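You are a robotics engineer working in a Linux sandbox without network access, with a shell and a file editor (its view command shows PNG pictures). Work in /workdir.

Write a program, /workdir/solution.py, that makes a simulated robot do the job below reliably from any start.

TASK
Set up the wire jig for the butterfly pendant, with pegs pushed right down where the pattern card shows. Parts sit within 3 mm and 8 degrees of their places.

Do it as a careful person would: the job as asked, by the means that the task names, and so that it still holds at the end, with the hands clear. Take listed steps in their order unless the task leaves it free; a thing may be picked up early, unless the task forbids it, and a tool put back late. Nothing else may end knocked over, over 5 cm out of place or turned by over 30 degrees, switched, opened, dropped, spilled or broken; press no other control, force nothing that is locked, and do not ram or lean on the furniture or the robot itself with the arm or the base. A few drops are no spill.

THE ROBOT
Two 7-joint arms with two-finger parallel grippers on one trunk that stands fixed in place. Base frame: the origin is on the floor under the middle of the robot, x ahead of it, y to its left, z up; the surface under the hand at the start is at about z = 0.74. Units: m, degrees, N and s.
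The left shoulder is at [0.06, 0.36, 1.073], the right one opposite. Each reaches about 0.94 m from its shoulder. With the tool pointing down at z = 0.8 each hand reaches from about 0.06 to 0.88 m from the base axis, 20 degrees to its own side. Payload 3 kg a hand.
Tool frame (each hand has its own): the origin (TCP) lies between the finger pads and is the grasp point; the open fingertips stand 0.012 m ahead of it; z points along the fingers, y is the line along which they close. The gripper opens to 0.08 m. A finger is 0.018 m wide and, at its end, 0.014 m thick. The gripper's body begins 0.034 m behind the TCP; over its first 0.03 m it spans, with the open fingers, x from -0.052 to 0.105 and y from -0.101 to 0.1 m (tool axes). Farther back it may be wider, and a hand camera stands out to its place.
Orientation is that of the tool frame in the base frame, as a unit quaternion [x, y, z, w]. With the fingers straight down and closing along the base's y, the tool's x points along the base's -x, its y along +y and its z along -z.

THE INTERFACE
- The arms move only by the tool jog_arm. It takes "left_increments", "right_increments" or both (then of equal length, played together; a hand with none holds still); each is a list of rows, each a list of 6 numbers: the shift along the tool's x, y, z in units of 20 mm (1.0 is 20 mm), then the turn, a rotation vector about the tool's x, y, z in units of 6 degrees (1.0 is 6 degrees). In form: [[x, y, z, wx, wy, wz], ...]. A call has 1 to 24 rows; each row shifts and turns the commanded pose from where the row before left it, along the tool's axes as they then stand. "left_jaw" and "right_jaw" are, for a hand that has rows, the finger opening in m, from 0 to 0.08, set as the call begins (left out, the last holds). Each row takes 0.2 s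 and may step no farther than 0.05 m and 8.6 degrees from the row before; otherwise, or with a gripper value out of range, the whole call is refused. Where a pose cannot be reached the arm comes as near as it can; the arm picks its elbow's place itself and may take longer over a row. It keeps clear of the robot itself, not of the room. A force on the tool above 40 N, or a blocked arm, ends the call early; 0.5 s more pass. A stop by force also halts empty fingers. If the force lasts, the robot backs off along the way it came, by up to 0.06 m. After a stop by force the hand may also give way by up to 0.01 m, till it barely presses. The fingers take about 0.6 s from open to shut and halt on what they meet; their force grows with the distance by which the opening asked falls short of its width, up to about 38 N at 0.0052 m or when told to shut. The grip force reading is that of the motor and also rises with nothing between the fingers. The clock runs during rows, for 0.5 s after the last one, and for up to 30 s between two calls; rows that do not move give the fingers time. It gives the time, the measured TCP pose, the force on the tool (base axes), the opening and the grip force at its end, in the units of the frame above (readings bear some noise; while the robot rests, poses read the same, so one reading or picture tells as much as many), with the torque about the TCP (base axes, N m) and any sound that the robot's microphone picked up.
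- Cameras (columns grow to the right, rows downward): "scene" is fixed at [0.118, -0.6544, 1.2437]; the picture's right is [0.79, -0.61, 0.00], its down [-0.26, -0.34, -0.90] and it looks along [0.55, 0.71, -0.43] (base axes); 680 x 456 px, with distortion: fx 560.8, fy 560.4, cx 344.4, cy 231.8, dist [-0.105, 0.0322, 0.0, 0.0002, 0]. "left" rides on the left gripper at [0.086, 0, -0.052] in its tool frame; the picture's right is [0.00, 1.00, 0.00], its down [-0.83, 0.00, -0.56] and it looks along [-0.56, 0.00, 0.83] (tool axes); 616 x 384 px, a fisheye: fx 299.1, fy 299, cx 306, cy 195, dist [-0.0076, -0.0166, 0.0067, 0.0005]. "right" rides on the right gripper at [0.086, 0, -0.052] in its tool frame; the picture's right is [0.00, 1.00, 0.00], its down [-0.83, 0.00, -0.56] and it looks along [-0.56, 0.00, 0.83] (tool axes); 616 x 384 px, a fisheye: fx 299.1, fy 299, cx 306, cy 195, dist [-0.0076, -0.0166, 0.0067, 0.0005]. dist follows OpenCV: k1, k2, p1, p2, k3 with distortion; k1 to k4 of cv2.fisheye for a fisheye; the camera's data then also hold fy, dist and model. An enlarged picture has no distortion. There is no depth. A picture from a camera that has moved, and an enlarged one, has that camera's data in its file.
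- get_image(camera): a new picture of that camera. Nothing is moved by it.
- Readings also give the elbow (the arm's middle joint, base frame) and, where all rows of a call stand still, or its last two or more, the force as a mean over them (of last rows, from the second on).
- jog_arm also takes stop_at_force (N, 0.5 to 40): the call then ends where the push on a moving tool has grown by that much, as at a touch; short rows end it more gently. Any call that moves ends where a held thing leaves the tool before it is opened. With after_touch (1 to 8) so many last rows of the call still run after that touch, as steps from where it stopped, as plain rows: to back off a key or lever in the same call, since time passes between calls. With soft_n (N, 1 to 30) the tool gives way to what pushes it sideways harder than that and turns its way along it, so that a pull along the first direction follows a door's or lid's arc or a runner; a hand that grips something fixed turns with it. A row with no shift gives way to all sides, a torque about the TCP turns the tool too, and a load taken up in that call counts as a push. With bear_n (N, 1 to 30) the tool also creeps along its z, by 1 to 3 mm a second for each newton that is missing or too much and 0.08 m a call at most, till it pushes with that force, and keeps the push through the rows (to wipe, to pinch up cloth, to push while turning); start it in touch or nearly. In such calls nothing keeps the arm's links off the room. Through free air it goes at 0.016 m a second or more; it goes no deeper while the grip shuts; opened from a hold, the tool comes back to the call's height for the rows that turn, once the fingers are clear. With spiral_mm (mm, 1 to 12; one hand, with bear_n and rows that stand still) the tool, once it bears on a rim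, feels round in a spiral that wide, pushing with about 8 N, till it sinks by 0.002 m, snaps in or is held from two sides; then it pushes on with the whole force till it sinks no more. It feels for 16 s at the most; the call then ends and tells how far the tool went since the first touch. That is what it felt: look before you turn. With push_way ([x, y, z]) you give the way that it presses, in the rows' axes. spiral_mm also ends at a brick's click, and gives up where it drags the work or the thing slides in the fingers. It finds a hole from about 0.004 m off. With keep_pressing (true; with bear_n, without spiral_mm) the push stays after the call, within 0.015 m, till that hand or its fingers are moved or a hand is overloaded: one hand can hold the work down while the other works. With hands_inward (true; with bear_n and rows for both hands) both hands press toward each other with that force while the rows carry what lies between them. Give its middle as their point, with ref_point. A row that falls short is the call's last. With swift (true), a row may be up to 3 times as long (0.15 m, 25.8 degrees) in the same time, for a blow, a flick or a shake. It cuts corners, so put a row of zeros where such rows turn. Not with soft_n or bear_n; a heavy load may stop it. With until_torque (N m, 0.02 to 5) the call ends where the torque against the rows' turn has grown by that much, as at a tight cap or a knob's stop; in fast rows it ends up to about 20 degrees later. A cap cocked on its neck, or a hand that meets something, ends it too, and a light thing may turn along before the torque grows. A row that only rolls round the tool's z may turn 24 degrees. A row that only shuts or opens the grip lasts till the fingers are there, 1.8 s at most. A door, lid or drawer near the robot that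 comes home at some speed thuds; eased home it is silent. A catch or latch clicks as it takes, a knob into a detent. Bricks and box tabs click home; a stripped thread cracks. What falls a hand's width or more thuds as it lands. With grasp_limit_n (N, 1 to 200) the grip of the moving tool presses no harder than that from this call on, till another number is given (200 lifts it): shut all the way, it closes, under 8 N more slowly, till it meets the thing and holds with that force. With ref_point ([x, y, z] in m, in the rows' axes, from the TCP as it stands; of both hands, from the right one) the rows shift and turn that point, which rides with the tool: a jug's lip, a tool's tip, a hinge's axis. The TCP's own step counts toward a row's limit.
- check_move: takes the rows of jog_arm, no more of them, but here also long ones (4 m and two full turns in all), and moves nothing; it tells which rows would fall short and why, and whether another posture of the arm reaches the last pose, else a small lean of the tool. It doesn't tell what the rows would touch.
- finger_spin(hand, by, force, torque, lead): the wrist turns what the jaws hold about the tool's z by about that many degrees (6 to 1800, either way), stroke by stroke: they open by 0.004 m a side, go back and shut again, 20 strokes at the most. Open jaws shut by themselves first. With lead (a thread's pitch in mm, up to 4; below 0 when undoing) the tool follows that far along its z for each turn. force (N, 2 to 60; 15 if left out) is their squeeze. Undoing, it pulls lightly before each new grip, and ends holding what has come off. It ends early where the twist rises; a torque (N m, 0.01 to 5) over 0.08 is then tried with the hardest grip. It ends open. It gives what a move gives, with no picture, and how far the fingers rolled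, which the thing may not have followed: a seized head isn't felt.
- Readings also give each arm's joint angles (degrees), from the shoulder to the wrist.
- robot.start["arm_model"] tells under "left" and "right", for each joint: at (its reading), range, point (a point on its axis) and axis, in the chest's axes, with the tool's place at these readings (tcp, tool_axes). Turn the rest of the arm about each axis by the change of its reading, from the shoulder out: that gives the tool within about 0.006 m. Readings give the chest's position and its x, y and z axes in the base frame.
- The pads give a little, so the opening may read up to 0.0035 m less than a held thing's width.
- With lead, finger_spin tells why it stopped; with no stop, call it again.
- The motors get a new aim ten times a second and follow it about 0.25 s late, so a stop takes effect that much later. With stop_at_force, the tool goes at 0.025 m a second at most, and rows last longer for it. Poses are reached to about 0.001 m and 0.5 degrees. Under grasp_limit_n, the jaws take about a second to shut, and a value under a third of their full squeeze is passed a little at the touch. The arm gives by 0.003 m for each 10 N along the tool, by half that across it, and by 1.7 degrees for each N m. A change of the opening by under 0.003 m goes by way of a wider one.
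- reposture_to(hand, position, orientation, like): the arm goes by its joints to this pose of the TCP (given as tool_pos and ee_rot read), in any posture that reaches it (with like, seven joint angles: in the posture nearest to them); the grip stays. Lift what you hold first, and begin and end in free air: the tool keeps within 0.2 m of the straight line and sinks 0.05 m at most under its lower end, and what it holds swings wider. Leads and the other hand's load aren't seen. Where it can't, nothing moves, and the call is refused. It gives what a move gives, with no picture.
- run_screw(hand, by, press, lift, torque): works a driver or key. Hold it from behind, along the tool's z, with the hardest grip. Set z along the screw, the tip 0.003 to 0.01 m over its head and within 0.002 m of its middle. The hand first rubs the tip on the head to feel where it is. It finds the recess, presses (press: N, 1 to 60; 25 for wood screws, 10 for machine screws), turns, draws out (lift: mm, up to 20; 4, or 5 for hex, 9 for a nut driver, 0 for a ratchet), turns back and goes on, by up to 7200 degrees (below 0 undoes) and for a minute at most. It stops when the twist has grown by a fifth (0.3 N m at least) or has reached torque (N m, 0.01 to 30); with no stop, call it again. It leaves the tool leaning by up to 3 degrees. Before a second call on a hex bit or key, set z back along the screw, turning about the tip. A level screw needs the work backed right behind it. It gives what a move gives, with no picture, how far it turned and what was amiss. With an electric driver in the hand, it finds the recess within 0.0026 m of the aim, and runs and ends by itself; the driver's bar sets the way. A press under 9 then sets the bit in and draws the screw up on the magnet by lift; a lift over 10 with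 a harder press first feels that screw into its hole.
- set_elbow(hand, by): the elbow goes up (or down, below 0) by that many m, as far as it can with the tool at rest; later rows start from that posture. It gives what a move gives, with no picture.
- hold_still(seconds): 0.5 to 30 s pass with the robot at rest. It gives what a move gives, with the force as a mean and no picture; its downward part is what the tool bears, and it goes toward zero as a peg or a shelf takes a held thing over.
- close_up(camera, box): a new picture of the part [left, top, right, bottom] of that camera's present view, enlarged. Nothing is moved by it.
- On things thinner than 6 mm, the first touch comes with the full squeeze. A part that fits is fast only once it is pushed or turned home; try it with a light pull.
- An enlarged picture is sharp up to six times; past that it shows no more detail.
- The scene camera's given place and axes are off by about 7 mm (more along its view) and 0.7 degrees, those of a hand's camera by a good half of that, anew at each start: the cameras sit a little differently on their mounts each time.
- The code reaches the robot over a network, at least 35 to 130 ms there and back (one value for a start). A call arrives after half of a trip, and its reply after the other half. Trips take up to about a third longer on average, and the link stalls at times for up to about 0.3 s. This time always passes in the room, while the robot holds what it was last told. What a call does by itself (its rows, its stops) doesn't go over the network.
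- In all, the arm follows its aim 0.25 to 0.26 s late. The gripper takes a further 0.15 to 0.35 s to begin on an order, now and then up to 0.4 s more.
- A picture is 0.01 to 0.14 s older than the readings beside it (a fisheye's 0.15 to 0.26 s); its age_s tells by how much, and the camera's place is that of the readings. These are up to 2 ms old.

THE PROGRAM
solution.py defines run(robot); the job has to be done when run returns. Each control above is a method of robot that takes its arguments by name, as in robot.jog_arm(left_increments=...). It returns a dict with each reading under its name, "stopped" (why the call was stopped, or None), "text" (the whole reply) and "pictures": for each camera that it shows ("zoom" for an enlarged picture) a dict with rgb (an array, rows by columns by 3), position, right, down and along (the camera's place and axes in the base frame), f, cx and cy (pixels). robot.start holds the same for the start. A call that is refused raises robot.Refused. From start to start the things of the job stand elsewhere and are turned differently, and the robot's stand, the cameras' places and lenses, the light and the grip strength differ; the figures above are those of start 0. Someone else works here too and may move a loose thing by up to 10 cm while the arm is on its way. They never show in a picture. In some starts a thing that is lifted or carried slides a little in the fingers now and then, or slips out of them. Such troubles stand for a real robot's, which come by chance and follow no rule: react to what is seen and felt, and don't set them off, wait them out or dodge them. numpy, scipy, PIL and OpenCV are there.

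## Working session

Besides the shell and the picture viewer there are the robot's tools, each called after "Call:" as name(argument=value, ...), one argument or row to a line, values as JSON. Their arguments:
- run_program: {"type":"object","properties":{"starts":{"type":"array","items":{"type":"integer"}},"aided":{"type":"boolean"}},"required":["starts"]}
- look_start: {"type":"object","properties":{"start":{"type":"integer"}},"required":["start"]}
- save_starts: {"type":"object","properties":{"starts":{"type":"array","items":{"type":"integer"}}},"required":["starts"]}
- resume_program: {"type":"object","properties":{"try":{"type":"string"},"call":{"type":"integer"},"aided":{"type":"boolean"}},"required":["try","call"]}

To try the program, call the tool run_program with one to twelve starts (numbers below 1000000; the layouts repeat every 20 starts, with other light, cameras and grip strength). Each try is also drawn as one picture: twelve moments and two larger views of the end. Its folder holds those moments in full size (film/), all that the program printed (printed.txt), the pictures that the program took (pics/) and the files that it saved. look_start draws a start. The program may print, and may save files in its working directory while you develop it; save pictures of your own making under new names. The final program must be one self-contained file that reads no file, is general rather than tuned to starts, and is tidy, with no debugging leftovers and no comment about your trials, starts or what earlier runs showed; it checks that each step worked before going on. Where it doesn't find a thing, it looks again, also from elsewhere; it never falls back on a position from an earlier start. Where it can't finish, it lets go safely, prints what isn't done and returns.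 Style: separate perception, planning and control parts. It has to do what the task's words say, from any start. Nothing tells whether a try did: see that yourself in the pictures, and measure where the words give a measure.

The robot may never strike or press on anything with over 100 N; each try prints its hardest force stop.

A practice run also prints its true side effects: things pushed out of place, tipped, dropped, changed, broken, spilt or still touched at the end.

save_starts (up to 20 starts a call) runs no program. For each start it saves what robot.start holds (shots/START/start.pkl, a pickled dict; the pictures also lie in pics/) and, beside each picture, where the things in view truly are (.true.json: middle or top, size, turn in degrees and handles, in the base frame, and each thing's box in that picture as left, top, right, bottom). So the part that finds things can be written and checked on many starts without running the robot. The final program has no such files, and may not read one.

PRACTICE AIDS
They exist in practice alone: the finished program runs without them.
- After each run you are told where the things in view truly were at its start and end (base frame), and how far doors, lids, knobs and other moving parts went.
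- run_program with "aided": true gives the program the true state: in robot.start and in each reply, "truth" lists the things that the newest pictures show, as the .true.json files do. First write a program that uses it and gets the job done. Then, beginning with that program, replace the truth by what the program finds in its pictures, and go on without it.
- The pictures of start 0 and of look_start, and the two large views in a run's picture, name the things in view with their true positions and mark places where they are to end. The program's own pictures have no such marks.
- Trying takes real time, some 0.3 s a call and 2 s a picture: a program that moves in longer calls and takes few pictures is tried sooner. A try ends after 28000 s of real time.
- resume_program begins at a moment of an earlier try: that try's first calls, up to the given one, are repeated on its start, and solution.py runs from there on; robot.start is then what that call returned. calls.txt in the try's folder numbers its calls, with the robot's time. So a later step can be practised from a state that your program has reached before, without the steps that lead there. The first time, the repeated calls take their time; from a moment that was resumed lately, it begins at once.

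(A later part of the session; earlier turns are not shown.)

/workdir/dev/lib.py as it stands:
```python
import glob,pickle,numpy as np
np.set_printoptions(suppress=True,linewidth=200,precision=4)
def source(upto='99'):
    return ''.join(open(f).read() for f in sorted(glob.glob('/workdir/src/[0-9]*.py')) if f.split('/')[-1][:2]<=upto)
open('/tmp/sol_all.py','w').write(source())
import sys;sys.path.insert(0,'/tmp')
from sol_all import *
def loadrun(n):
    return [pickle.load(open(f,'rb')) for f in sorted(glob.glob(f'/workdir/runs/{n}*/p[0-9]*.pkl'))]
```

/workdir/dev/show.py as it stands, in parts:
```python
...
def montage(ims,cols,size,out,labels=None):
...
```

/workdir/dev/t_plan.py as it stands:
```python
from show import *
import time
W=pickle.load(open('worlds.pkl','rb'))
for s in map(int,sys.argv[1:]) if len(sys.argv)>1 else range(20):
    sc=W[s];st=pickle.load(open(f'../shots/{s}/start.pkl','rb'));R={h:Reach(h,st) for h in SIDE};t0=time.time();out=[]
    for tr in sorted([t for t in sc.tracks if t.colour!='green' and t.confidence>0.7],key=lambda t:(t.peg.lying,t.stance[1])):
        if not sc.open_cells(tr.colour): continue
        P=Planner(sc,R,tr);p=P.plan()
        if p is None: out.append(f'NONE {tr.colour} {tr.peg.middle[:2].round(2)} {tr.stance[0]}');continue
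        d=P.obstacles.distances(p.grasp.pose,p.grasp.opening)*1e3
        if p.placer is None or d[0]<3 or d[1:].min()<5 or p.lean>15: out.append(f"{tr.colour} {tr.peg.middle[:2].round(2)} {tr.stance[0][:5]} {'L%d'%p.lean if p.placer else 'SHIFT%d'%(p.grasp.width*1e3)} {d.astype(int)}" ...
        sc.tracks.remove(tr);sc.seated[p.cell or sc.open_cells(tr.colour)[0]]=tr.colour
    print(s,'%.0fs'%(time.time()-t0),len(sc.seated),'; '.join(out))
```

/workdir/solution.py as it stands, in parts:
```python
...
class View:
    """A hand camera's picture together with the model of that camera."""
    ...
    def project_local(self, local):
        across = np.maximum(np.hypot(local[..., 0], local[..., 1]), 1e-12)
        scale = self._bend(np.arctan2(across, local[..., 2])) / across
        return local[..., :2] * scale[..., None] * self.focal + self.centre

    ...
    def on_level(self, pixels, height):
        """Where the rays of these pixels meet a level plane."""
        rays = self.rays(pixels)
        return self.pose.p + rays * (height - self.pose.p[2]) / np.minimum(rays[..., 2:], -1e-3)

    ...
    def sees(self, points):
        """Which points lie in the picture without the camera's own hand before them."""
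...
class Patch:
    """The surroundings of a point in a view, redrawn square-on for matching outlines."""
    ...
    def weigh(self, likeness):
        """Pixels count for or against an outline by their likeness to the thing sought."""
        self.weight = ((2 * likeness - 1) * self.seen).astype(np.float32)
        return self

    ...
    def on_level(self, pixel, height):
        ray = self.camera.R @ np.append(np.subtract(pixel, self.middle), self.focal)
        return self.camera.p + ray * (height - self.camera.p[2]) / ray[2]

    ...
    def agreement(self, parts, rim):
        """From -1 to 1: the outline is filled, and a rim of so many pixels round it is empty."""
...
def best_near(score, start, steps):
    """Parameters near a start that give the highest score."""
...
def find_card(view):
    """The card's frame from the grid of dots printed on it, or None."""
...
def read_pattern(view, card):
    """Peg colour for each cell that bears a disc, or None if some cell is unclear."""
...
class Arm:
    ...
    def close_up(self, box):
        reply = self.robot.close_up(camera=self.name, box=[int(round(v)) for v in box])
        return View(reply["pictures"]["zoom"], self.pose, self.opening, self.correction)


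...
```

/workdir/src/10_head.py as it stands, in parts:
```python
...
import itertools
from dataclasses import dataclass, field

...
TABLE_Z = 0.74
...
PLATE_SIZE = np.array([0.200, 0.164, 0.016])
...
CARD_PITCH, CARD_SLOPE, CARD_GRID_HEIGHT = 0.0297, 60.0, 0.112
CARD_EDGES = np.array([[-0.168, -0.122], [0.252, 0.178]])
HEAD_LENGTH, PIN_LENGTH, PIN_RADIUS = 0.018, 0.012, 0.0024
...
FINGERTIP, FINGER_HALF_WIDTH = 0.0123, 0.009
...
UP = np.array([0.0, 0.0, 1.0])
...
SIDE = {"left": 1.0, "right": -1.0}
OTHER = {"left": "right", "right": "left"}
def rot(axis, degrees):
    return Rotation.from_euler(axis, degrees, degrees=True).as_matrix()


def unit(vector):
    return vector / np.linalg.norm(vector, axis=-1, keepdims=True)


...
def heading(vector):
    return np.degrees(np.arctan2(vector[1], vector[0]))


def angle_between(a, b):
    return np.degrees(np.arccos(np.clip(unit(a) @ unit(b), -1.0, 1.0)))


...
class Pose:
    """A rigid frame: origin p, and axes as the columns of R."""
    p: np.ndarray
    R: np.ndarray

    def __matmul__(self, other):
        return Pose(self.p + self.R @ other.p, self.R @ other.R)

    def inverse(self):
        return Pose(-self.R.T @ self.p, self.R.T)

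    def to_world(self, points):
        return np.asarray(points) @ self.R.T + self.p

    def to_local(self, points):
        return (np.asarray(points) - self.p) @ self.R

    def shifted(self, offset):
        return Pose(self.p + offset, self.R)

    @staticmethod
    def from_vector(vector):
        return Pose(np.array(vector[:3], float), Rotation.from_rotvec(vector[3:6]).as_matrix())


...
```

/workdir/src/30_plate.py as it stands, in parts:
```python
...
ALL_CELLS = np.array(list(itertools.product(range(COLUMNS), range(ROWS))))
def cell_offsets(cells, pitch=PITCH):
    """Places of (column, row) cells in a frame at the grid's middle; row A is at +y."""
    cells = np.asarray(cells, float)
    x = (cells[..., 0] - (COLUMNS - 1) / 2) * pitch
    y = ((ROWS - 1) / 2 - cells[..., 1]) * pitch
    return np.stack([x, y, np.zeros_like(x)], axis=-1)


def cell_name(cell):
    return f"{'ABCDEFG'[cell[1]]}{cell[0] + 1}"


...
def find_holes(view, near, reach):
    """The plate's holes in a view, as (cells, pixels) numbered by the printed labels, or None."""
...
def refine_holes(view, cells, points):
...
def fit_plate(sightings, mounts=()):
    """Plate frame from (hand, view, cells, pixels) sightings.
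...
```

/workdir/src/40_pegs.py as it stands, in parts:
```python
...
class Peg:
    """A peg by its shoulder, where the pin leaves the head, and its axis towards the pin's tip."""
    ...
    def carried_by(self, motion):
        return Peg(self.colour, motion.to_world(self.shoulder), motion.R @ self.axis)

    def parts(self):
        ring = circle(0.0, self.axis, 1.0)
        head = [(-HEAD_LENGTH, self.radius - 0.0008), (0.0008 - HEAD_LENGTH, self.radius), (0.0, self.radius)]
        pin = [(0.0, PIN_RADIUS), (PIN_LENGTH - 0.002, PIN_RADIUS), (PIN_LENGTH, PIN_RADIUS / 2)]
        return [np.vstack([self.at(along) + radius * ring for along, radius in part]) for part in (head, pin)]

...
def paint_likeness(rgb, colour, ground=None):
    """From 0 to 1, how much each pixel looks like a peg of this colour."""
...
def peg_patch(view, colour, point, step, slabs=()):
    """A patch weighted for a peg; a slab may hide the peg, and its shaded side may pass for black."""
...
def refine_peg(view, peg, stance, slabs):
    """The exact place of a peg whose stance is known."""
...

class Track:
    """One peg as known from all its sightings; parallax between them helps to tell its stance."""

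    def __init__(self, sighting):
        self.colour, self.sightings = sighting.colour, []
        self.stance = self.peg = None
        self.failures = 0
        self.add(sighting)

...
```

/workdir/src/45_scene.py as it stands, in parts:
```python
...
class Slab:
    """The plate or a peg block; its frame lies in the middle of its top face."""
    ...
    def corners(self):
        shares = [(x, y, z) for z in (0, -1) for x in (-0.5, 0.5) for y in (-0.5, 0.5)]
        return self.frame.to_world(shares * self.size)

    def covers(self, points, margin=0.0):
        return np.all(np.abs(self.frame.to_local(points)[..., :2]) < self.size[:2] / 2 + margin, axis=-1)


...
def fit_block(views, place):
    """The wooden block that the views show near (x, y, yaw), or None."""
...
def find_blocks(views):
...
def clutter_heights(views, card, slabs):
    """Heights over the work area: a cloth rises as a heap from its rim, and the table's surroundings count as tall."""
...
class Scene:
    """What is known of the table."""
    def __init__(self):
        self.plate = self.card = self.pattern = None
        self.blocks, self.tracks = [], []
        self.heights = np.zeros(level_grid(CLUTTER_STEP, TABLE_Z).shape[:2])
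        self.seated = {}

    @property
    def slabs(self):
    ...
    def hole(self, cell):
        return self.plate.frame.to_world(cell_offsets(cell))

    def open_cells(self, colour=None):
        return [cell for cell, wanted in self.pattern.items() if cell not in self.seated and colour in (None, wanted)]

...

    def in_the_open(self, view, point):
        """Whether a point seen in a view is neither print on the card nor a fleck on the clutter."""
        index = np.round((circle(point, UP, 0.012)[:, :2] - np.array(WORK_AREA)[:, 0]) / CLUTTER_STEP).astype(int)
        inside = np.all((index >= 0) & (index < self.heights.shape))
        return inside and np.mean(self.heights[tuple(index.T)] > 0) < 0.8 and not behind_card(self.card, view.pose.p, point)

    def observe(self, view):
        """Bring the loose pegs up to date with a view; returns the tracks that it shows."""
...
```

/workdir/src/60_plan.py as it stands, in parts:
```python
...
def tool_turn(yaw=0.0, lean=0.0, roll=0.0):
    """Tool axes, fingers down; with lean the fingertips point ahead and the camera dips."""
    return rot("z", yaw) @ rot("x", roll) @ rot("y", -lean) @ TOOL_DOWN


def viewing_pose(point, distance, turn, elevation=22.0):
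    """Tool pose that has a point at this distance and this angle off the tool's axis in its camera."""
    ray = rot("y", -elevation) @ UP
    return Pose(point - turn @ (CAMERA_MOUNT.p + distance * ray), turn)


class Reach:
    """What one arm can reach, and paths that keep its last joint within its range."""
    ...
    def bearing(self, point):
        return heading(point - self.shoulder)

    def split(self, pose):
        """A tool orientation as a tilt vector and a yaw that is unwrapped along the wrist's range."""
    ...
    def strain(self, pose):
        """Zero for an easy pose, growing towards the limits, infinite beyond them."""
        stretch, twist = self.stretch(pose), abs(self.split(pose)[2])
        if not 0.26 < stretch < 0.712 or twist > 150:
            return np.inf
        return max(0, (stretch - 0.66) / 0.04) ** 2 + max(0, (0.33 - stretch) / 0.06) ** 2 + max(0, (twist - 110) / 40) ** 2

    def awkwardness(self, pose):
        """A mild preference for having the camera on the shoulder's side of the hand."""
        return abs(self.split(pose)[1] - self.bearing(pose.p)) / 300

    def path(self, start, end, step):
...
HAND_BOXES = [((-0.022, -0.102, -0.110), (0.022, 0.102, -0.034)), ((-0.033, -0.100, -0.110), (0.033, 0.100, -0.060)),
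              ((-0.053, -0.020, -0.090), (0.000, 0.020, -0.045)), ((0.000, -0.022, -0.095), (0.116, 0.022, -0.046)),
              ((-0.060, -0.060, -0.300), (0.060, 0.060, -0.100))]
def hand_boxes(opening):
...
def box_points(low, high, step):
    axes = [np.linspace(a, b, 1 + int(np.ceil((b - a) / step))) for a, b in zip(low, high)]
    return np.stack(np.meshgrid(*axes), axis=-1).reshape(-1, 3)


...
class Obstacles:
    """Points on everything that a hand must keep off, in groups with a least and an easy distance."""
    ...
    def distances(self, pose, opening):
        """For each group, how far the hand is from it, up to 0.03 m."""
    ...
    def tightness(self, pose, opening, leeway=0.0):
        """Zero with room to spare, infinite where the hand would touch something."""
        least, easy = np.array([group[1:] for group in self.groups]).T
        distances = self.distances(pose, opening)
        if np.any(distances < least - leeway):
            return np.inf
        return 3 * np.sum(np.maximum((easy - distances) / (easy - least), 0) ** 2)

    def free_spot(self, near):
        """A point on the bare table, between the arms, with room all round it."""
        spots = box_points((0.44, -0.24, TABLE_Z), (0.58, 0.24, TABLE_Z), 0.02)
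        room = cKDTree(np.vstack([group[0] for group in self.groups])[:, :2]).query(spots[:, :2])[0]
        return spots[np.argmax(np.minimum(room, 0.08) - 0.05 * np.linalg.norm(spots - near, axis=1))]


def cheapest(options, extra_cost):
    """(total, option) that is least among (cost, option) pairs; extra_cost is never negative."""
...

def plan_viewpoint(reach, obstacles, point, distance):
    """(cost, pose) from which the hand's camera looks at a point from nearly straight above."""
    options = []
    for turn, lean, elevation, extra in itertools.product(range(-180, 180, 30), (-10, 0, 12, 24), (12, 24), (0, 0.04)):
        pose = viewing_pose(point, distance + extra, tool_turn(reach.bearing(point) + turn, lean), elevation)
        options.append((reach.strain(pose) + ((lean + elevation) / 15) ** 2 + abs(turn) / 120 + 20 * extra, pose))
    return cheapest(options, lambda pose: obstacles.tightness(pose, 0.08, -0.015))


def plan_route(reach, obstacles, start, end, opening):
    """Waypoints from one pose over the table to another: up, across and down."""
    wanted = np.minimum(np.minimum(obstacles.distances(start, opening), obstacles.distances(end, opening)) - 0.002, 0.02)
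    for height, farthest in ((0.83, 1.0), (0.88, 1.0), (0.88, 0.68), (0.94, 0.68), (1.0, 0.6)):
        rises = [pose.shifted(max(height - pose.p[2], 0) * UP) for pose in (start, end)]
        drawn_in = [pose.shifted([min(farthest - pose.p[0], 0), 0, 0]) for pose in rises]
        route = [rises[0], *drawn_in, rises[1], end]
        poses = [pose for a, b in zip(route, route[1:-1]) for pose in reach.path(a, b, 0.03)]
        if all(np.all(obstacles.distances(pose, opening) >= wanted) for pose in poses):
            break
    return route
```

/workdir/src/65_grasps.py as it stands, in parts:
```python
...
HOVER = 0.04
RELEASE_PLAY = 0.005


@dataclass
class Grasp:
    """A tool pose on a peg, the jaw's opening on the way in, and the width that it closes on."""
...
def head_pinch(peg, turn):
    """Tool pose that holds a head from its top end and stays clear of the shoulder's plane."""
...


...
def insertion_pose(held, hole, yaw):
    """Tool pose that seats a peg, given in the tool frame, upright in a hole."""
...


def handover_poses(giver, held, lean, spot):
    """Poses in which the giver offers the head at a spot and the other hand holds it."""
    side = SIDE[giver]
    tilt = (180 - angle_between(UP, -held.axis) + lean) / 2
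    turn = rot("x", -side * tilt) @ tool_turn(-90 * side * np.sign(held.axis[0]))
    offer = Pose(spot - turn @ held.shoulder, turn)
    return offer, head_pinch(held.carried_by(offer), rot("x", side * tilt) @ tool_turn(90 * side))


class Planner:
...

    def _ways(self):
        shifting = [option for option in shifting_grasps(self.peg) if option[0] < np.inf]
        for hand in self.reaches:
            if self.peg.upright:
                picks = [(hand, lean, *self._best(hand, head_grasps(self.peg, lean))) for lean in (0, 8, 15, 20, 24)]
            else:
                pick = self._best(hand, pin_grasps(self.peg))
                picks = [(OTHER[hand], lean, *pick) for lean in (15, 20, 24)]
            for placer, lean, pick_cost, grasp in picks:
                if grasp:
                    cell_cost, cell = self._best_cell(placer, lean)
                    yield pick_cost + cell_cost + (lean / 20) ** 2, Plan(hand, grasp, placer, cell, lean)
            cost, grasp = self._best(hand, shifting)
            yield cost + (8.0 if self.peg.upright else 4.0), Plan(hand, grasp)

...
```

```bash
cd /workdir/dev && cat > t_x.py <<'E'
from show import *
P=loadrun('007')
for p in P: print(p['cam'],p.get('box'),p['rgb'].shape,round(p['f']),p.get('tag'))
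montage([p['rgb'] for p in P],4,380,'v1.png',range(len(P)))
E
python t_x.py; grep -n "Rx\|rot(\|M=" ../runs/007_start11/solution.py | tail -20
```

```text
right [256, 190, 356, 290] (616, 616, 3) 1759 
right [256, 210, 356, 310] (616, 616, 3) 1713 
right [256, 210, 356, 310] (616, 616, 3) 1713 
right [256, 210, 356, 310] (616, 616, 3) 1713 
right [256, 210, 356, 310] (616, 616, 3) 1713 
left [246, 180, 366, 300] (616, 616, 3) 1448 
right [256, 210, 356, 310] (616, 616, 3) 1713 
left [256, 210, 356, 310] (616, 616, 3) 1713 
left [256, 210, 356, 310] (616, 616, 3) 1713 
left [256, 210, 356, 310] (616, 616, 3) 1713 
left [226, 50, 386, 210] (616, 616, 3) 1027 
7:def Rx(d): return Rot.from_euler('x',d,degrees=True).as_matrix()
91:    M=np.array([0.45,0,0.98])
92:    RA=Rx(52.5)@Rz(-90)@DOWN
94:    RB=Rx(-52.5)@Rz(-90)@DOWN
```

View /workdir/dev/v1.png

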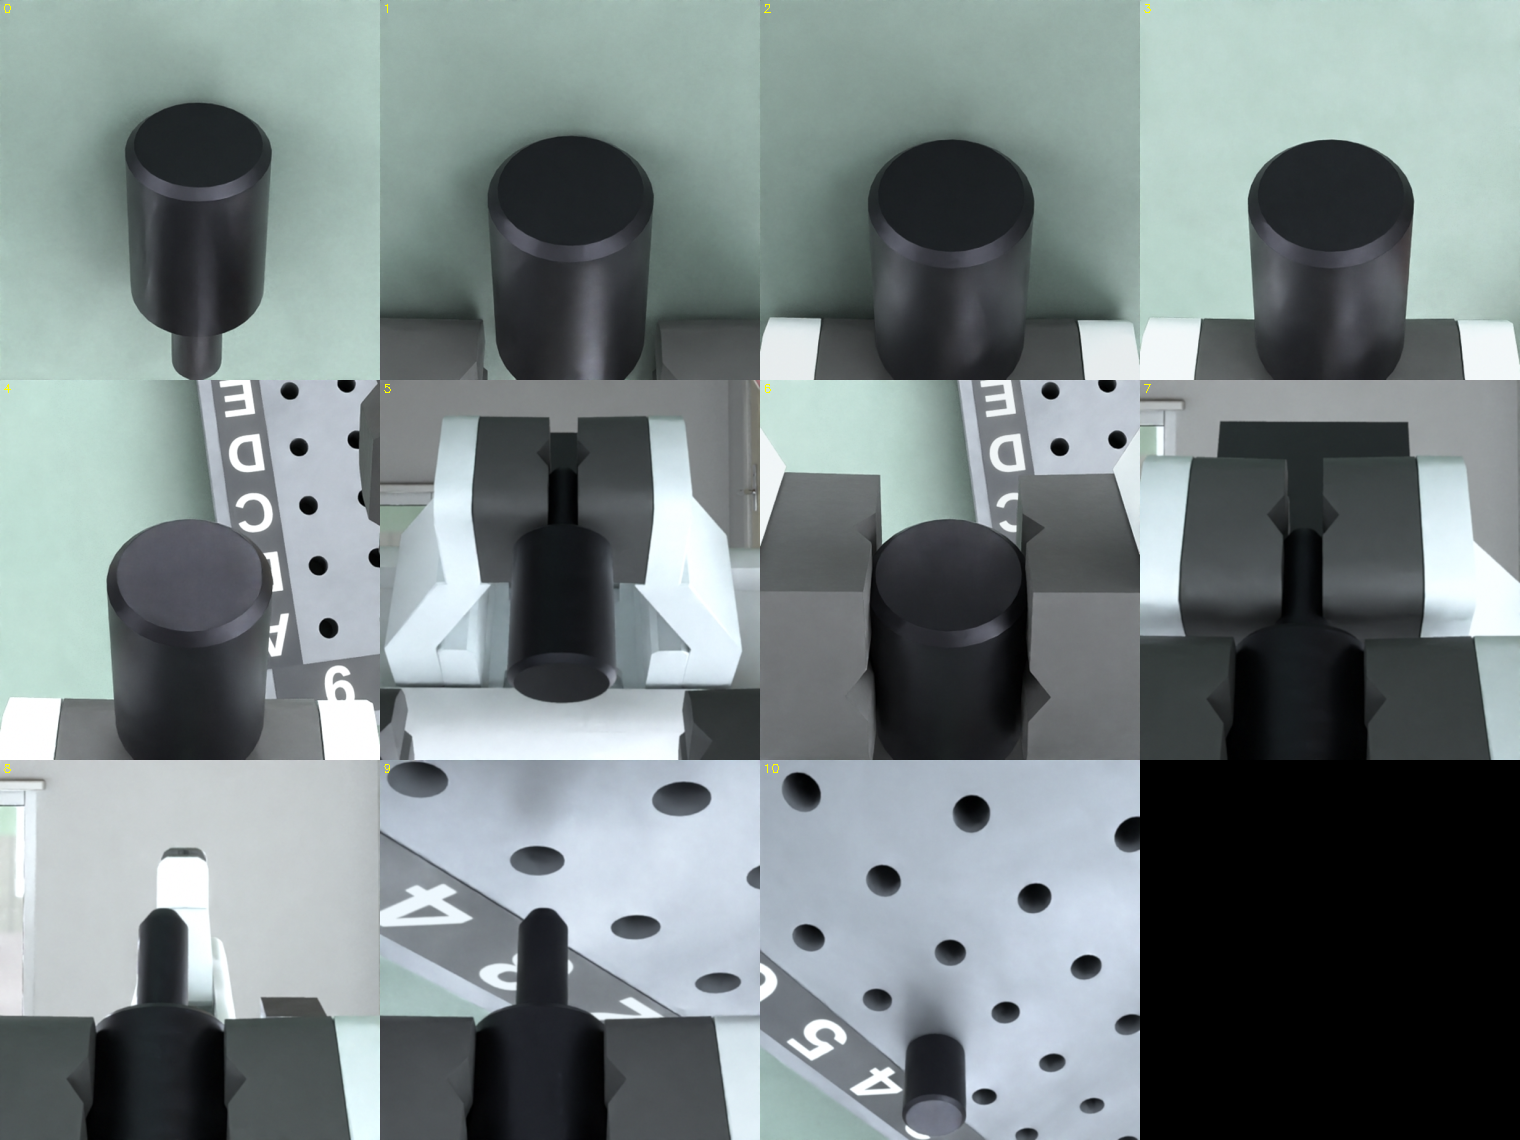

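```bash
cd /workdir && sed -i 's/\[\[-0.168, -0.122\], \[0.252, 0.178\]\]/[[-0.168, -0.118], [0.252, 0.178]]/; s/from dataclasses import dataclass, field/from dataclasses import dataclass/; /^import functools/d' src/10_head.py
cat > src/70_control.py <<'E'
# ----------------------------------------------------------------------------
# Control: one arm with its gripper and camera
# ----------------------------------------------------------------------------

class Setback(Exception):
    """A step did not work out; the job takes stock and tries again."""


class Arm:
    def __init__(self, robot, name, readings):
        self.robot, self.name, self.readings = robot, name, readings
        self.reach = Reach(name, readings)
        self.lens = View(readings["pictures"][name], self.pose, self.opening)
        self.correction = None
        self.held = None

    @property
    def pose(self):
        turn = Rotation.from_quat(self.readings[f"{self.name}_ee_rot"]).as_matrix()
        return Pose(np.array(self.readings[f"{self.name}_tool_pos"], float), turn)

    @property
    def opening(self):
        return self.readings[f"{self.name}_grip_width"]

    def is_at(self, pose, tolerance=0.008):
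        return np.linalg.norm(self.pose.p - pose.p) < tolerance and np.abs(self.pose.R - pose.R).max() < 0.05

    def jog(self, rows, jaw=None, **options):
        """Play rows; returns why the robot stopped early, or None."""
        if jaw is not None and abs(jaw - self.opening) > 0.0005:
            options[f"{self.name}_jaw"] = float(np.clip(jaw, 0.0, 0.08))
        for first in range(0, len(rows), 24):
            options[f"{self.name}_increments"] = np.asarray(rows[first:first + 24], float).tolist()
            reply = self.robot.jog_arm(**options)
            self.readings.update(reply)
            if reply["stopped"]:
                return reply["stopped"]
            options.pop(f"{self.name}_jaw", None)
        return None

    def move(self, *waypoints, step=0.04, rest=0, **options):
        """Go through the waypoints; returns why the robot stopped early, or None."""
        rows, last = [], self.pose
        for waypoint in waypoints:
            for pose in self.reach.path(last, waypoint, step):
                change = last.inverse() @ pose
                rows.append(np.r_[change.p / 0.02, Rotation.from_matrix(change.R).as_rotvec(degrees=True) / 6])
                last = pose
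        return self.jog(rows + [np.zeros(6)] * rest, **options)

    def go(self, *waypoints, rest=2, **options):
        """Move through free air; it is a setback to be stopped or to fall short."""
        for route in (waypoints, waypoints[-1:]):
            stopped = self.move(*route, rest=rest, **options)
            if stopped:
                raise Setback(stopped)
            if self.is_at(waypoints[-1]):
                return
        raise Setback(f"the {self.name} hand falls short of {waypoints[-1].p.round(3)}")

    def approach(self, target, back):
        """Creep up to a pose from an offset; each stage makes up for the error left by the one before."""
        for offset in (back, 0.0, 0.0):
            if not self.is_at(target, 0.0007) and self.move(target.shifted(offset), step=0.004, stop_at_force=4):
                return

    def lift(self, height):
        self.go(self.pose.shifted(0.016 * UP), self.pose.shifted(height * UP), step=0.012)

    def grip(self, peg, width):
        """Shut the jaws on a peg; returns whether something of the right width is between them."""
        self.jog([np.zeros(6)], jaw=0.0)
        if self.opening > 0.002:
            self.held = peg.carried_by(self.pose.inverse())
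        return self.held is not None and -0.004 < self.opening - width < 0.001

    def let_go(self, play=RELEASE_PLAY):
        self.held = None
        self.jog([np.zeros(6)], jaw=self.opening + PAD_GIVE + play)

    def picture(self):
        return View(self.robot.get_image(camera=self.name)["pictures"][self.name], self.pose, self.opening, self.correction)

    def look(self, point, half_size):
        """An enlarged picture of the surroundings of a point."""
        local = self.lens.pose.to_local(self.lens.tool.to_world(self.pose.to_local(point)))
        half = min(self.lens.focal[0] * np.arctan(half_size / np.linalg.norm(local)), 170)
        middle = np.clip(self.lens.project_local(local), half, self.lens.size - half)
        reply = self.robot.close_up(camera=self.name, box=[int(v) for v in (*(middle - half), *(middle + half))])
        return View(reply["pictures"]["zoom"], self.pose, self.opening, self.correction)


E
cat > src/80_job.py <<'E'
# ----------------------------------------------------------------------------
# Control: the job
# ----------------------------------------------------------------------------

class Job:
    def __init__(self, robot):
        readings = dict(robot.start)
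        self.setbacks = (Setback, robot.Refused)
        self.arms = {name: Arm(robot, name, readings) for name in SIDE}
        self.reaches = {name: arm.reach for name, arm in self.arms.items()}
        self.scene = Scene()
        self.surveys = 0

    # Getting about

    def route(self, arm, pose, jaw=None):
        if self.scene.card is None:
            return [pose]
        return plan_route(arm.reach, Obstacles(self.scene), arm.pose, pose, max(arm.opening, jaw or 0.0))

    def park(self, arm):
        if not arm.is_at(parking_pose(arm.name), 0.02):
            arm.go(*self.route(arm, parking_pose(arm.name)), rest=0)

    def travel(self, arm, pose, jaw=None):
        self.park(self.arms[OTHER[arm.name]])
        arm.go(*self.route(arm, pose, jaw), jaw=jaw)

    def view_from_above(self, point, distance):
        hand, pose = plan_viewpoint(self.reaches, Obstacles(self.scene), point, distance)
        self.travel(self.arms[hand], pose)
        return self.arms[hand].look(point, 0.6 * distance)

    # Taking stock

    def survey(self):
        """Find everything on the table anew."""
        scene, views = self.scene, []
        self.surveys += 1
        for hand, arm in self.arms.items():
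            for pose in survey_poses(hand, self.surveys):
                self.travel(arm, pose, jaw=0.08)
                views.append((hand, arm.picture()))
        self.locate_plate(views)
        views = [view for _, view in views]
        card_view = self.read_card()
        scene.blocks, scene.tracks = find_blocks(views), []
        scene.heights = clutter_heights(views + [card_view], scene.card, scene.slabs)
        if scene.seated:
            self.check_plate()
        for view in views:
            scene.observe(view)

    def locate_plate(self, views):
        """Find the plate; the first time, its holes also serve to calibrate both cameras."""
        sightings = plate_sightings(views)
        if not sightings:
            raise Setback("the plate is not to be seen")
        frame = fit_plate(sightings)[0]
        if self.scene.plate is None:
            for hand, arm in self.arms.items():
                for pose in calibration_poses(arm.reach, frame.p):
                    self.travel(arm, pose)
                    view = arm.look(frame.p, 0.13)
                    holes = find_holes(view, frame.p, 0.14)
                    sightings += [(hand, view, *holes)] if holes else []
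            frame, corrections, errors = fit_plate(sightings, list(self.arms))
            if max(errors) > 2.5 or any(sum(s[0] == hand for s in sightings) < 3 for hand in self.arms):
                raise Setback("the views of the plate do not agree")
            for hand, view in views:
                self.arms[hand].correction = corrections[hand]
                view.pose = view.stated @ corrections[hand]
        self.scene.plate = Slab(frame, PLATE_SIZE)

    def read_card(self):
        for hand, pose in card_poses():
            arm = self.arms[hand]
            self.travel(arm, pose)
            wide = arm.picture()
            card = find_card(wide)
            view = card and arm.look(card.p, 0.17)
            card = view and find_card(view)
            pattern = card and read_pattern(view, card)
            if pattern:
                self.scene.card, self.scene.pattern = card, pattern
                return wide
        raise Setback("the pattern card cannot be read")

    def check_plate(self):
        """Strike out the pegs that no longer show in their holes."""
        scene = self.scene
        view = self.view_from_above(scene.plate.frame.p, 0.23)
        holes = find_holes(view, scene.plate.frame.p, 0.14)
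        if holes is None:
            raise Setback("the plate is not where it was")
        scene.plate = Slab(fit_plate([(None, view, *holes)])[0], PLATE_SIZE)
        scene.seated = {cell: colour for cell, colour in scene.seated.items()
                        if shows_peg(view, Peg(colour, scene.hole(cell), -UP), scene.slabs)}

    def search(self):
        """Look closely over the table until a peg turns up that is still wanted."""
        for point in search_points(self.scene):
            self.scene.observe(self.view_from_above(point, 0.23))
            if next_peg(self.scene):
                return
        raise Setback("a peg is not to be found")

    # Handling a peg

    def handle(self, track):
        scene = self.scene
        scene.tried.append(track.peg)
        if track not in scene.observe_closely(self.view_from_above(track.peg.middle, 0.18)):
            scene.forget(track)
            if track.confidence > 1.2:
                raise Setback(f"a {track.colour} peg is not where it was")
            return
        plan = Planner(scene, self.reaches, track).plan()
        if plan is None:
            return
        arm = self.arms[plan.picker]
        self.pick(arm, track, plan.grasp)
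        if plan.placer is None:
            self.put_down(arm)
            return
        if plan.placer != plan.picker:
            self.hand_over(arm, self.arms[plan.placer], plan.lean)
        self.seat(self.arms[plan.placer], plan.cell)

    def pick(self, arm, track, grasp):
        self.travel(arm, grasp.pose.shifted(HOVER * UP), jaw=grasp.opening)
        view = arm.look(track.peg.middle, 0.045)
        peg = refine_peg(view, track.peg, track.stance, self.scene.slabs)
        if np.linalg.norm(peg.middle - track.peg.middle) > 0.004 or not shows_peg(view, peg, self.scene.slabs):
            raise Setback(f"a {peg.colour} peg is not where it was")
        target = grasp.pose.shifted(peg.middle - track.peg.middle)
        arm.approach(target, 0.018 * UP)
        if not arm.is_at(target, 0.002):
            raise Setback(f"the fingers meet something beside a {peg.colour} peg")
        self.scene.forget(track)
        if not arm.grip(peg, grasp.width):
            arm.let_go(grasp.opening - arm.opening)
            raise Setback(f"the fingers did not close properly on a {peg.colour} peg")
        arm.lift(HOVER)

    def hand_over(self, giver, taker, lean):
        offer, hold = handover_poses(giver.name, giver.held, lean)
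        self.travel(giver, offer)
        peg = giver.held.carried_by(giver.pose)
        hold = hold.shifted(giver.pose.p - offer.p)
        taker.go(hold.shifted(-0.09 * peg.axis), hold.shifted(-0.03 * peg.axis), jaw=2 * peg.radius + 0.016, rest=0)
        taker.approach(hold, -0.015 * peg.axis)
        taken = taker.grip(peg, 2 * peg.radius)
        leaver, way = (giver, peg.axis - giver.pose.R[:, 2]) if taken else (taker, -peg.axis)
        leaver.let_go(0.014)
        leaver.go(leaver.pose.shifted(0.06 * unit(way)), step=0.02, rest=0)
        self.park(leaver)
        if not taken:
            raise Setback(f"the {taker.name} hand did not get hold of the {peg.colour} peg")

    def seat(self, arm, cell):
        """Put the held peg into its hole, push it home and see that it stays there."""
        scene, colour = self.scene, arm.held.colour
        self.travel(arm, self.seating_pose(arm, cell).shifted(HOVER * UP))
        for _ in range(3):
            frame = follow_plate(arm.look(scene.hole(cell), 0.07), scene.plate.frame)
            if frame is None:
                raise Setback("the plate is not where it was")
            scene.plate = Slab(frame, PLATE_SIZE)
            held = fit_held_peg(arm.look(arm.pose.to_world(arm.held.shoulder), 0.028), arm.held)
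            if held is None:
                raise Setback(f"the {colour} peg has slipped in the fingers")
            arm.held = held
            if self.push_home(arm, self.seating_pose(arm, cell)):
                break
            arm.lift(HOVER - PIN_LENGTH)
        else:
            raise Setback(f"the {colour} peg does not go into {cell_name(cell)}")
        arm.let_go()
        arm.lift(HOVER + 0.01)
        peg = Peg(colour, scene.hole(cell), -UP)
        if not stands_at(arm.look(peg.middle, 0.045), peg, scene.slabs):
            raise Setback(f"the {colour} peg does not sit in {cell_name(cell)}")
        scene.seated[cell] = colour
        print(f"{colour} peg set in {cell_name(cell)}")

    def seating_pose(self, arm, cell):
        grasp = plan_insertion(arm.reach, Obstacles(self.scene), arm.held, self.scene.hole(cell), 0.0005)[1]
        if grasp is None:
            raise Setback(f"the {arm.held.colour} peg cannot be set as it is held")
        return grasp.pose

    @staticmethod
    def push_home(arm, seated):
        """Lower the pin into its hole and press; returns whether the head came down on the plate."""
        arm.go(seated.shifted(HOVER * UP), rest=0)
        arm.approach(seated.shifted((PIN_LENGTH + 0.003) * UP), 0.008 * UP)
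        arm.move(seated.shifted(-0.004 * UP), step=0.002, stop_at_force=6)
        if arm.opening > 0.002 and arm.pose.p[2] - seated.p[2] > PIN_LENGTH - 0.004:
            arm.jog(np.zeros((3, 6)), bear_n=10, spiral_mm=4, push_way=(-UP @ arm.pose.R).tolist())
        if arm.opening < 0.002:
            raise Setback(f"the {arm.held.colour} peg has left the fingers")
        return arm.pose.p[2] - seated.p[2] < 0.003

    def put_down(self, arm):
        """Set the held peg on a free part of the table."""
        pose = plan_set_down(arm.reach, Obstacles(self.scene), arm.pose, arm.held)
        self.travel(arm, pose.shifted(HOVER * UP))
        arm.approach(pose.shifted(0.006 * UP), 0.0)
        arm.move(pose.shifted(-0.001 * UP), step=0.001, stop_at_force=2.5)
        peg = arm.held.carried_by(arm.pose)
        arm.let_go(0.016)
        arm.lift(HOVER)
        self.scene.observe(self.view_from_above(peg.middle, 0.18))

    def clear_hands(self):
        """Put down whatever is held and withdraw both hands."""
        for arm in self.arms.values():
            if arm.opening < 0.002:
                arm.held = None
        for arm in sorted(self.arms.values(), key=lambda arm: arm.held is not None):
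            if arm.pose.p[2] < TABLE_Z + HOVER + 0.01:
                arm.lift(HOVER)
            if arm.held:
                self.put_down(arm)
            self.park(arm)

    def work(self):
        """Set pegs until the plate shows the whole pattern."""
        self.survey()
        while self.scene.open_cells():
            track = next_peg(self.scene)
            if track:
                self.handle(track)
            else:
                self.search()
        self.check_plate()
        if self.scene.open_cells():
            raise Setback("a peg has left its hole")

    def run(self):
        for _ in range(MOST_SETBACKS):
            try:
                self.clear_hands()
                self.work()
                self.clear_hands()
                print("The jig is set up.")
                return
            except self.setbacks as setback:
                print(f"Taking stock again: {setback}")
        self.clear_hands()
        print("Not done:", ", ".join(map(cell_name, self.scene.open_cells())) if self.scene.pattern else "all")


def run(robot):
    Job(robot).run()
E
python - <<'E'
import re
def sub(f,a,b):
    s=open(f).read(); assert a in s,(f,a); open(f,'w').write(s.replace(a,b,1))
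# plate helpers
s=open('src/30_plate.py').read()
s+='''def plate_sightings(views):
    """(hand, view, cells, pixels) for each (hand, view) that shows the plate."""
    sightings = []
    for hand, view in sorted(views, key=lambda pair: abs(pair[1].pose.p[1])):
        if sightings:
            holes = find_holes(view, fit_plate(sightings[:1])[0].p, 0.14)
        else:
            holes = find_holes(view, view.on_level(view.centre, TABLE_Z + PLATE_SIZE[2]), 0.32)
        sightings += [(hand, view, *holes)] if holes else []
    return sightings


def follow_plate(view, frame):
    """The plate's exact frame from a part of its holes, or None if they are not where this frame has them."""
    holes = refine_holes(view, ALL_CELLS, frame.to_world(cell_offsets(ALL_CELLS)))
    return holes and fit_plate([(None, view, *holes)])[0]


'''
open('src/30_plate.py','w').write(s)
sub('src/40_pegs.py','class Track:','''def shows_peg(view, peg, slabs):
    return peg_patch(view, peg.colour, peg.middle, 0.0005, slabs).agreement(peg.parts(), 4) > 0.4


def stands_at(view, peg, slabs):
    """Whether a slanting view shows an upright peg at its place, and no higher."""
    patch = peg_patch(view, peg.colour, peg.middle, 0.00025, slabs)
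    rise = max(np.arange(-0.002, 0.012, 0.0005), key=lambda rise: patch.score([peg.parts()[0] + rise * UP]))
    return rise < 0.002 and shows_peg(view, peg, slabs)


def fit_held_peg(view, expected):
    """How the fingers hold a peg by its head, in the tool frame; None if the view does not show that."""
    sight = unit(expected.middle - view.tool.to_local(view.pose.p))

    def held(x):
        axis = rot("y", x[3]) @ unit(expected.axis * [1, 0, 1])
        middle = expected.middle * [1, 0, 1] + x[0] * np.cross([0, 1, 0], sight) + [0, x[1], 0] + x[2] * sight
        return Peg(expected.colour, middle + axis * HEAD_LENGTH / 2, axis)

    def score(x):
        return patch.score(held(x).carried_by(view.tool).parts()) - 40 * abs(x[2]) / 0.001 - 20 * abs(x[3])

    patch = Patch(view, view.tool.to_world(expected.shoulder), 0.028, 0.00015)
    patch.weigh(paint_likeness(patch.rgb, expected.colour))
    peg = held(best_near(score, np.zeros(4), [0.002, 0.0005, 0.002, 5]))
    return peg if patch.agreement(peg.carried_by(view.tool).parts(), 6) > 0.5 else None


class Track:''')
sub('src/40_pegs.py',"        self.failures = 0\n","")
sub('src/45_scene.py',"        self.seated = {}\n","        self.seated = {}\n        self.tried = []\n")
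sub('src/45_scene.py',"    def in_the_open(",'''    def attempts(self, peg):
        """How often the job has turned to a peg at this place."""
        return sum(other.colour == peg.colour and np.linalg.norm(other.middle - peg.middle) < 0.02 for other in self.tried)

    def forget(self, track):
        self.tracks = [other for other in self.tracks if other is not track]

    def in_the_open(''')
sub('src/45_scene.py',"    @staticmethod\n    def _ought",'''    def observe_closely(self, view):
        """As observe, for a view that is near enough to place the blocks more exactly too."""
        for k, block in enumerate(self.blocks):
            if view.sees(block.corners()[:4]).sum() >= 2:
                self.blocks[k] = fit_block([view], [*block.frame.p[:2], heading(block.frame.R[:, 0])]) or block
        return self.observe(view)

    @staticmethod
    def _ought''')
# planning
s=open('src/60_plan.py').read()
a=s.index('def plan_viewpoint');b=s.index('def plan_route')
s=s[:a]+'''def parking_pose(hand):
    return Pose(np.array([0.45, 0.42 * SIDE[hand], 1.02]), tool_turn())


def survey_poses(hand, count):
    """Poses that cover one half of the table; they differ a little from one survey to the next."""
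    shift = (0.0, -0.03, 0.015)[(count - 1) % 3]
    for x, y in ((0.5, 0.42), (0.72, 0.42), (0.72, 0.13), (0.5, 0.13)):
        yield Pose(np.array([x + shift, (y + shift) * SIDE[hand], 1.0]), tool_turn(0, -12))


def card_poses():
    for hand, x, y in (("right", 0.52, -0.05), ("right", 0.55, 0.03), ("right", 0.55, -0.15), ("left", 0.52, 0.15)):
        yield hand, Pose(np.array([x, y, 1.03]), tool_turn(0, 35))


def calibration_poses(reach, point):
    """Poses that show the plate from different sides and distances."""
    for turn, lean, distance in ((-70, 0, 0.2), (0, -10, 0.25), (70, 0, 0.2), (0, 18, 0.18)):
        options = [viewing_pose(point, distance, tool_turn(reach.bearing(point) + share * turn, lean + 30 * (1 - share)))
                   for share in (1.0, 0.8, 0.6, 0.4)]
        yield from [pose for pose in options if reach.strain(pose) < 1.2][:1]


def plan_viewpoint(reaches, obstacles, point, distance):
    """(hand, pose) whose camera looks at a point from as nearly straight above as there is room for."""
    options = []
    for (hand, reach), turn, lean, elevation, extra in itertools.product(
            reaches.items(), range(-180, 180, 30), (-10, 0, 12, 24, 36), (12, 24), (0, 0.04, 0.1, 0.2)):
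        pose = viewing_pose(point, distance + extra, tool_turn(reach.bearing(point) + turn, lean), elevation)
        cost = ((lean + elevation) / 15) ** 2 + abs(turn) / 120 + 20 * extra + 5 * max(0, -SIDE[hand] * point[1])
        options.append((cost, (hand, pose)))
    return cheapest(options, lambda option: reaches[option[0]].strain(option[1]) + obstacles.tightness(option[1], 0.08, -0.015))[1]


def search_points(scene):
    """Places for a closer look: where pegs were last handled, behind the blocks, then all the table."""
    likely = [peg.middle for peg in scene.tried[-1:]] + [scene.plate.frame.p]
    likely += [block.frame.p + [0.05, 0.0, 0.0] for block in scene.blocks]
    grid = box_points((0.36, -0.54, TABLE_Z), (0.84, 0.54, TABLE_Z), 0.18)
    return likely[::-1] + sorted(grid, key=lambda point: (abs(point[1]) > 0.4, point[1]))


'''+s[b:]
open('src/60_plan.py','w').write(s)
s=open('src/65_grasps.py').read()
s=s.replace("RELEASE_PLAY = 0.005\n","RELEASE_PLAY = 0.005\nPAD_GIVE = 0.0013\nMOST_ATTEMPTS = 5\nMOST_SETBACKS = 25\n")
a=s.index('def handover_poses')
s=s[:a]+'''def handover_poses(giver, held, lean):
    """Poses in which the giver offers a peg's head between the arms and the other hand holds it."""
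    side = SIDE[giver]
    tilt = (180 - angle_between(UP, -held.axis) + lean) / 2
    turn = rot("x", -side * tilt) @ tool_turn(-90 * side * np.sign(held.axis[0]))
    offer = Pose([0.45, 0.0, 0.87 + 0.0025 * max(tilt - 55, 0)] - turn @ held.shoulder, turn)
    return offer, head_pinch(held.carried_by(offer), rot("x", side * tilt) @ tool_turn(90 * side))


def best_grasp(reach, obstacles, grasps, leeway):
    """(total cost, grasp) that is best among (cost, grasp) pairs."""
    options = [(cost + reach.strain(grasp.pose) + reach.awkwardness(grasp.pose), grasp) for cost, grasp in grasps]
    return cheapest(options, lambda grasp: obstacles.tightness(grasp.pose, grasp.opening, leeway))


def plan_insertion(reach, obstacles, held, hole, leeway):
    """(cost, grasp as it is when the held peg is seated)."""
    if any(np.linalg.norm((np.vstack(peg.parts()) - hole)[:, :2], axis=1).min() < held.radius + 0.003
           for peg in obstacles.pegs):
        return np.inf, None
    width = 2 * held.radius
    grasps = [(0.0, Grasp(insertion_pose(held, hole, yaw), width + RELEASE_PLAY, width)) for yaw in range(0, 360, 15)]
    return best_grasp(reach, obstacles, grasps, leeway)


def plan_set_down(reach, obstacles, pose, held):
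    """Tool pose at a free spot in which the held peg, or else the fingertips, just reach the table."""
    spot = obstacles.free_spot(pose.p)
    lean = np.degrees(np.arctan2(held.axis[0], held.axis[2]) if held.axis[2] > 0.85 else np.arcsin(-pose.R[2, 0]))
    turn = tool_turn(reach.bearing(spot), np.clip(lean, -30, 20))
    depths = np.vstack([*held.parts(), hand_boxes(0.0)[len(HAND_BOXES)]]) @ -turn[2]
    return Pose(spot + max(depths.max(), FINGERTIP) * UP, turn)


def next_peg(scene):
    """The peg to turn to next: first any that are in the way or might fall over."""
    def urgency(track):
        manner = ("on its pin", "seated", "lying", "on its head").index(track.stance[0])
        return (scene.attempts(track.peg), track.confidence < 0.7, not scene.plate.covers(track.peg.middle), manner,
                -track.peg.middle[1])

    wanted = [track for track in scene.tracks if scene.open_cells(track.colour) and scene.attempts(track.peg) < MOST_ATTEMPTS]
    return min(wanted, key=urgency, default=None)


class Planner:
    """Chooses hands, grasps and holes for one peg among the obstacles."""

    def __init__(self, scene, reaches, track):
        self.scene, self.reaches, self.peg = scene, reaches, track.peg
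        self.obstacles = Obstacles(scene, track)
        self.leeway = 0.001 * max(scene.attempts(track.peg) - 1, 0)

    def _best(self, hand, grasps):
        return best_grasp(self.reaches[hand], self.obstacles, grasps, self.leeway)

    def _best_cell(self, hand, lean):
        """(cost, cell); each hand favours the holes that are far from the other one."""
        upright = Peg(self.peg.colour, np.zeros(3), -UP)
        held = upright.carried_by(head_pinch(upright, tool_turn(0, lean)).inverse())
        options = [(0.5 + 5 * SIDE[hand] * (self.scene.plate.frame.p[1] - self.scene.hole(cell)[1]), cell)
                   for cell in self.scene.open_cells(self.peg.colour)]
        return cheapest(options, lambda cell: plan_insertion(self.reaches[hand], self.obstacles, held, self.scene.hole(cell), 0.0)[0])

'''+s[s.index('    def _ways'):]
open('src/65_grasps.py','w').write(s)
E
cat > dev/rec.py <<'E'

# ---- development recorder ----
import pickle as _pk, traceback as _tb
np.set_printoptions(suppress=True,linewidth=200,precision=4)
_LOG=open('log.txt','w')
def log(*a): print(*a,file=_LOG,flush=True)
class Recorder:
    def __init__(s,robot):
        s._r=robot;s.start=robot.start;s.Refused=robot.Refused;s.n=0;s.c=0;s.state={k:v for k,v in robot.start.items() if k.startswith(('left_','right_','time'))};s.tag='';s.truth=robot.start.get('truth');s.job=None
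    def __getattr__(s,name):
        f=getattr(s._r,name)
        def call(**kw):
            rep=f(**kw);s.c+=1
            s.state.update({k:v for k,v in rep.items() if k.startswith(('left_','right_','time'))})
            st='/'.join(fr.name for fr in _tb.extract_stack()[:-1] if fr.name in _NAMES)
            if rep.get('stopped') or 'stop_at_force' in kw or 'bear_n' in kw or 'grip' in st:
                h='left' if 'left_increments' in kw else 'right'
                log(f'    c{s.c} {st} {h} {rep[h+"_tool_pos"]} F{rep[h+"_ft_force"]} w{rep[h+"_grip_width"]} {str(rep.get("stopped") or "")[:150]}')
            if rep.get('pictures') and 'camera' in kw:
                s.truth=rep.get('truth');sc=s.job.scene;held=s.job.arms[kw['camera']].held
                pic=dict(list(rep['pictures'].values())[0]);c=s.job.arms[kw['camera']].correction
                pic.update(cam=kw['camera'],box=kw.get('box'),tag=st,state=dict(s.state),truth=s.truth,cor=c and (c.p,c.R),call=s.c,
                           slabs=[(b.frame.p,b.frame.R,b.size) for b in sc.slabs if b],card=sc.card and (sc.card.p,sc.card.R),seated=dict(sc.seated),held=held and (held.colour,held.shoulder,held.axis),
                           tracks=[(t.colour,t.peg.shoulder,t.peg.axis,t.stance,t.confidence) for t in sc.tracks],cur=_CUR and (_CUR[0].colour,_CUR[0].peg.shoulder,_CUR[0].peg.axis,_CUR[0].stance))
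                _pk.dump(pic,open(f'p{s.n:03d}.pkl','wb'))
                if 'survey' not in st: log(f'  p{s.n} c{s.c} t{s.state["time"]} {st} {kw["camera"]}')
                s.n+=1
            return rep
        return call
_NAMES={'survey','locate_plate','read_card','check_plate','search','handle','pick','hand_over','seat','push_home','put_down','clear_hands','approach','grip','lift','let_go','park'}
_CUR=[]
def _wrap(owner,name,after):
    f=owner[name] if isinstance(owner,dict) else getattr(owner,name)
    def g(*a,**k):
        r=f(*a,**k);after(r,*a);return r
    if isinstance(owner,dict): owner[name]=g
    else: setattr(owner,name,g)
def _pg(p): return p and f'{p.colour} {p.shoulder.round(4)} {p.axis.round(2)}'
def _np(t,sc):
    _CUR[:]=[t] if t else []
    log('NEXT',t and (_pg(t.peg),t.stance[0],round(float(t.confidence),1)))
_wrap(globals(),'next_peg',_np)
_wrap(Planner,'plan',lambda p,s:log('  PLAN',_pg(s.peg),p and f'{p.picker}>{p.placer} {p.cell and cell_name(p.cell)} lean{p.lean} yaw{s.reaches[p.picker].split(p.grasp.pose)[1]:.0f} at {p.grasp.pose.p.round(4)} w{p.grasp.width:.4f} d{(s.obstacles.distances(p.grasp.pose,p.grasp.opening)*1e3).round(1)}'))
_wrap(globals(),'refine_peg',lambda r,v,p,*a:log('  REFINE',((r.middle-p.middle)*1e3).round(1),round(angle_between(r.axis,p.axis))))
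_wrap(globals(),'fit_held_peg',lambda r,v,p,*a:log('  HELD',_pg(p),'->',_pg(r)))
_wrap(globals(),'follow_plate',lambda r,v,f:log('  PLATE',r and ((r.p-f.p)*1e3).round(1)))
_wrap(Job,'survey',lambda r,j:log('SURVEY',j.scene.plate.frame.p,len(j.scene.blocks),[(t.colour[:3],*t.peg.middle[:2].round(2).tolist(),t.stance[0][-4:],round(float(t.confidence),1)) for t in j.scene.tracks if t.colour!='green']))
_wrap(Setback,'__init__',lambda r,s,m:log('SETBACK',m))
def run(robot):
    r=Recorder(robot);r.job=Job(r);r.job.run()
E
cat > dev/build.sh <<'E'
#!/bin/bash
cd /workdir; cat src/[0-9]*.py > solution.py
[ "$1" = final ] || cat dev/rec.py $@ >> solution.py
python -m pyflakes solution.py 2>/dev/null; python -c "import ast;ast.parse(open('/workdir/solution.py').read())"
E
chmod +x dev/build.sh; echo "MOST_SETBACKS=4" > dev/short.py; dev/build.sh dev/short.py; cd dev; python t_plan.py 5 10
```

```text
Traceback (most recent call last):
  File "/workdir/dev/t_plan.py", line 8, in <module>
    P=Planner(sc,R,tr);p=P.plan()
  File "/tmp/sol_all.py", line 1258, in __init__
    self.leeway = 0.001 * max(scene.attempts(track.peg) - 1, 0)
                              ~~~~~~~~~~~~~~^^^^^^^^^^^
  File "/tmp/sol_all.py", line 871, in attempts
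    return sum(other.colour == peg.colour and np.linalg.norm(other.middle - peg.middle) < 0.02 for other in self.tried)
                                                                                                            ^^^^^^^^^^
AttributeError: 'Scene' object has no attribute 'tried'
```

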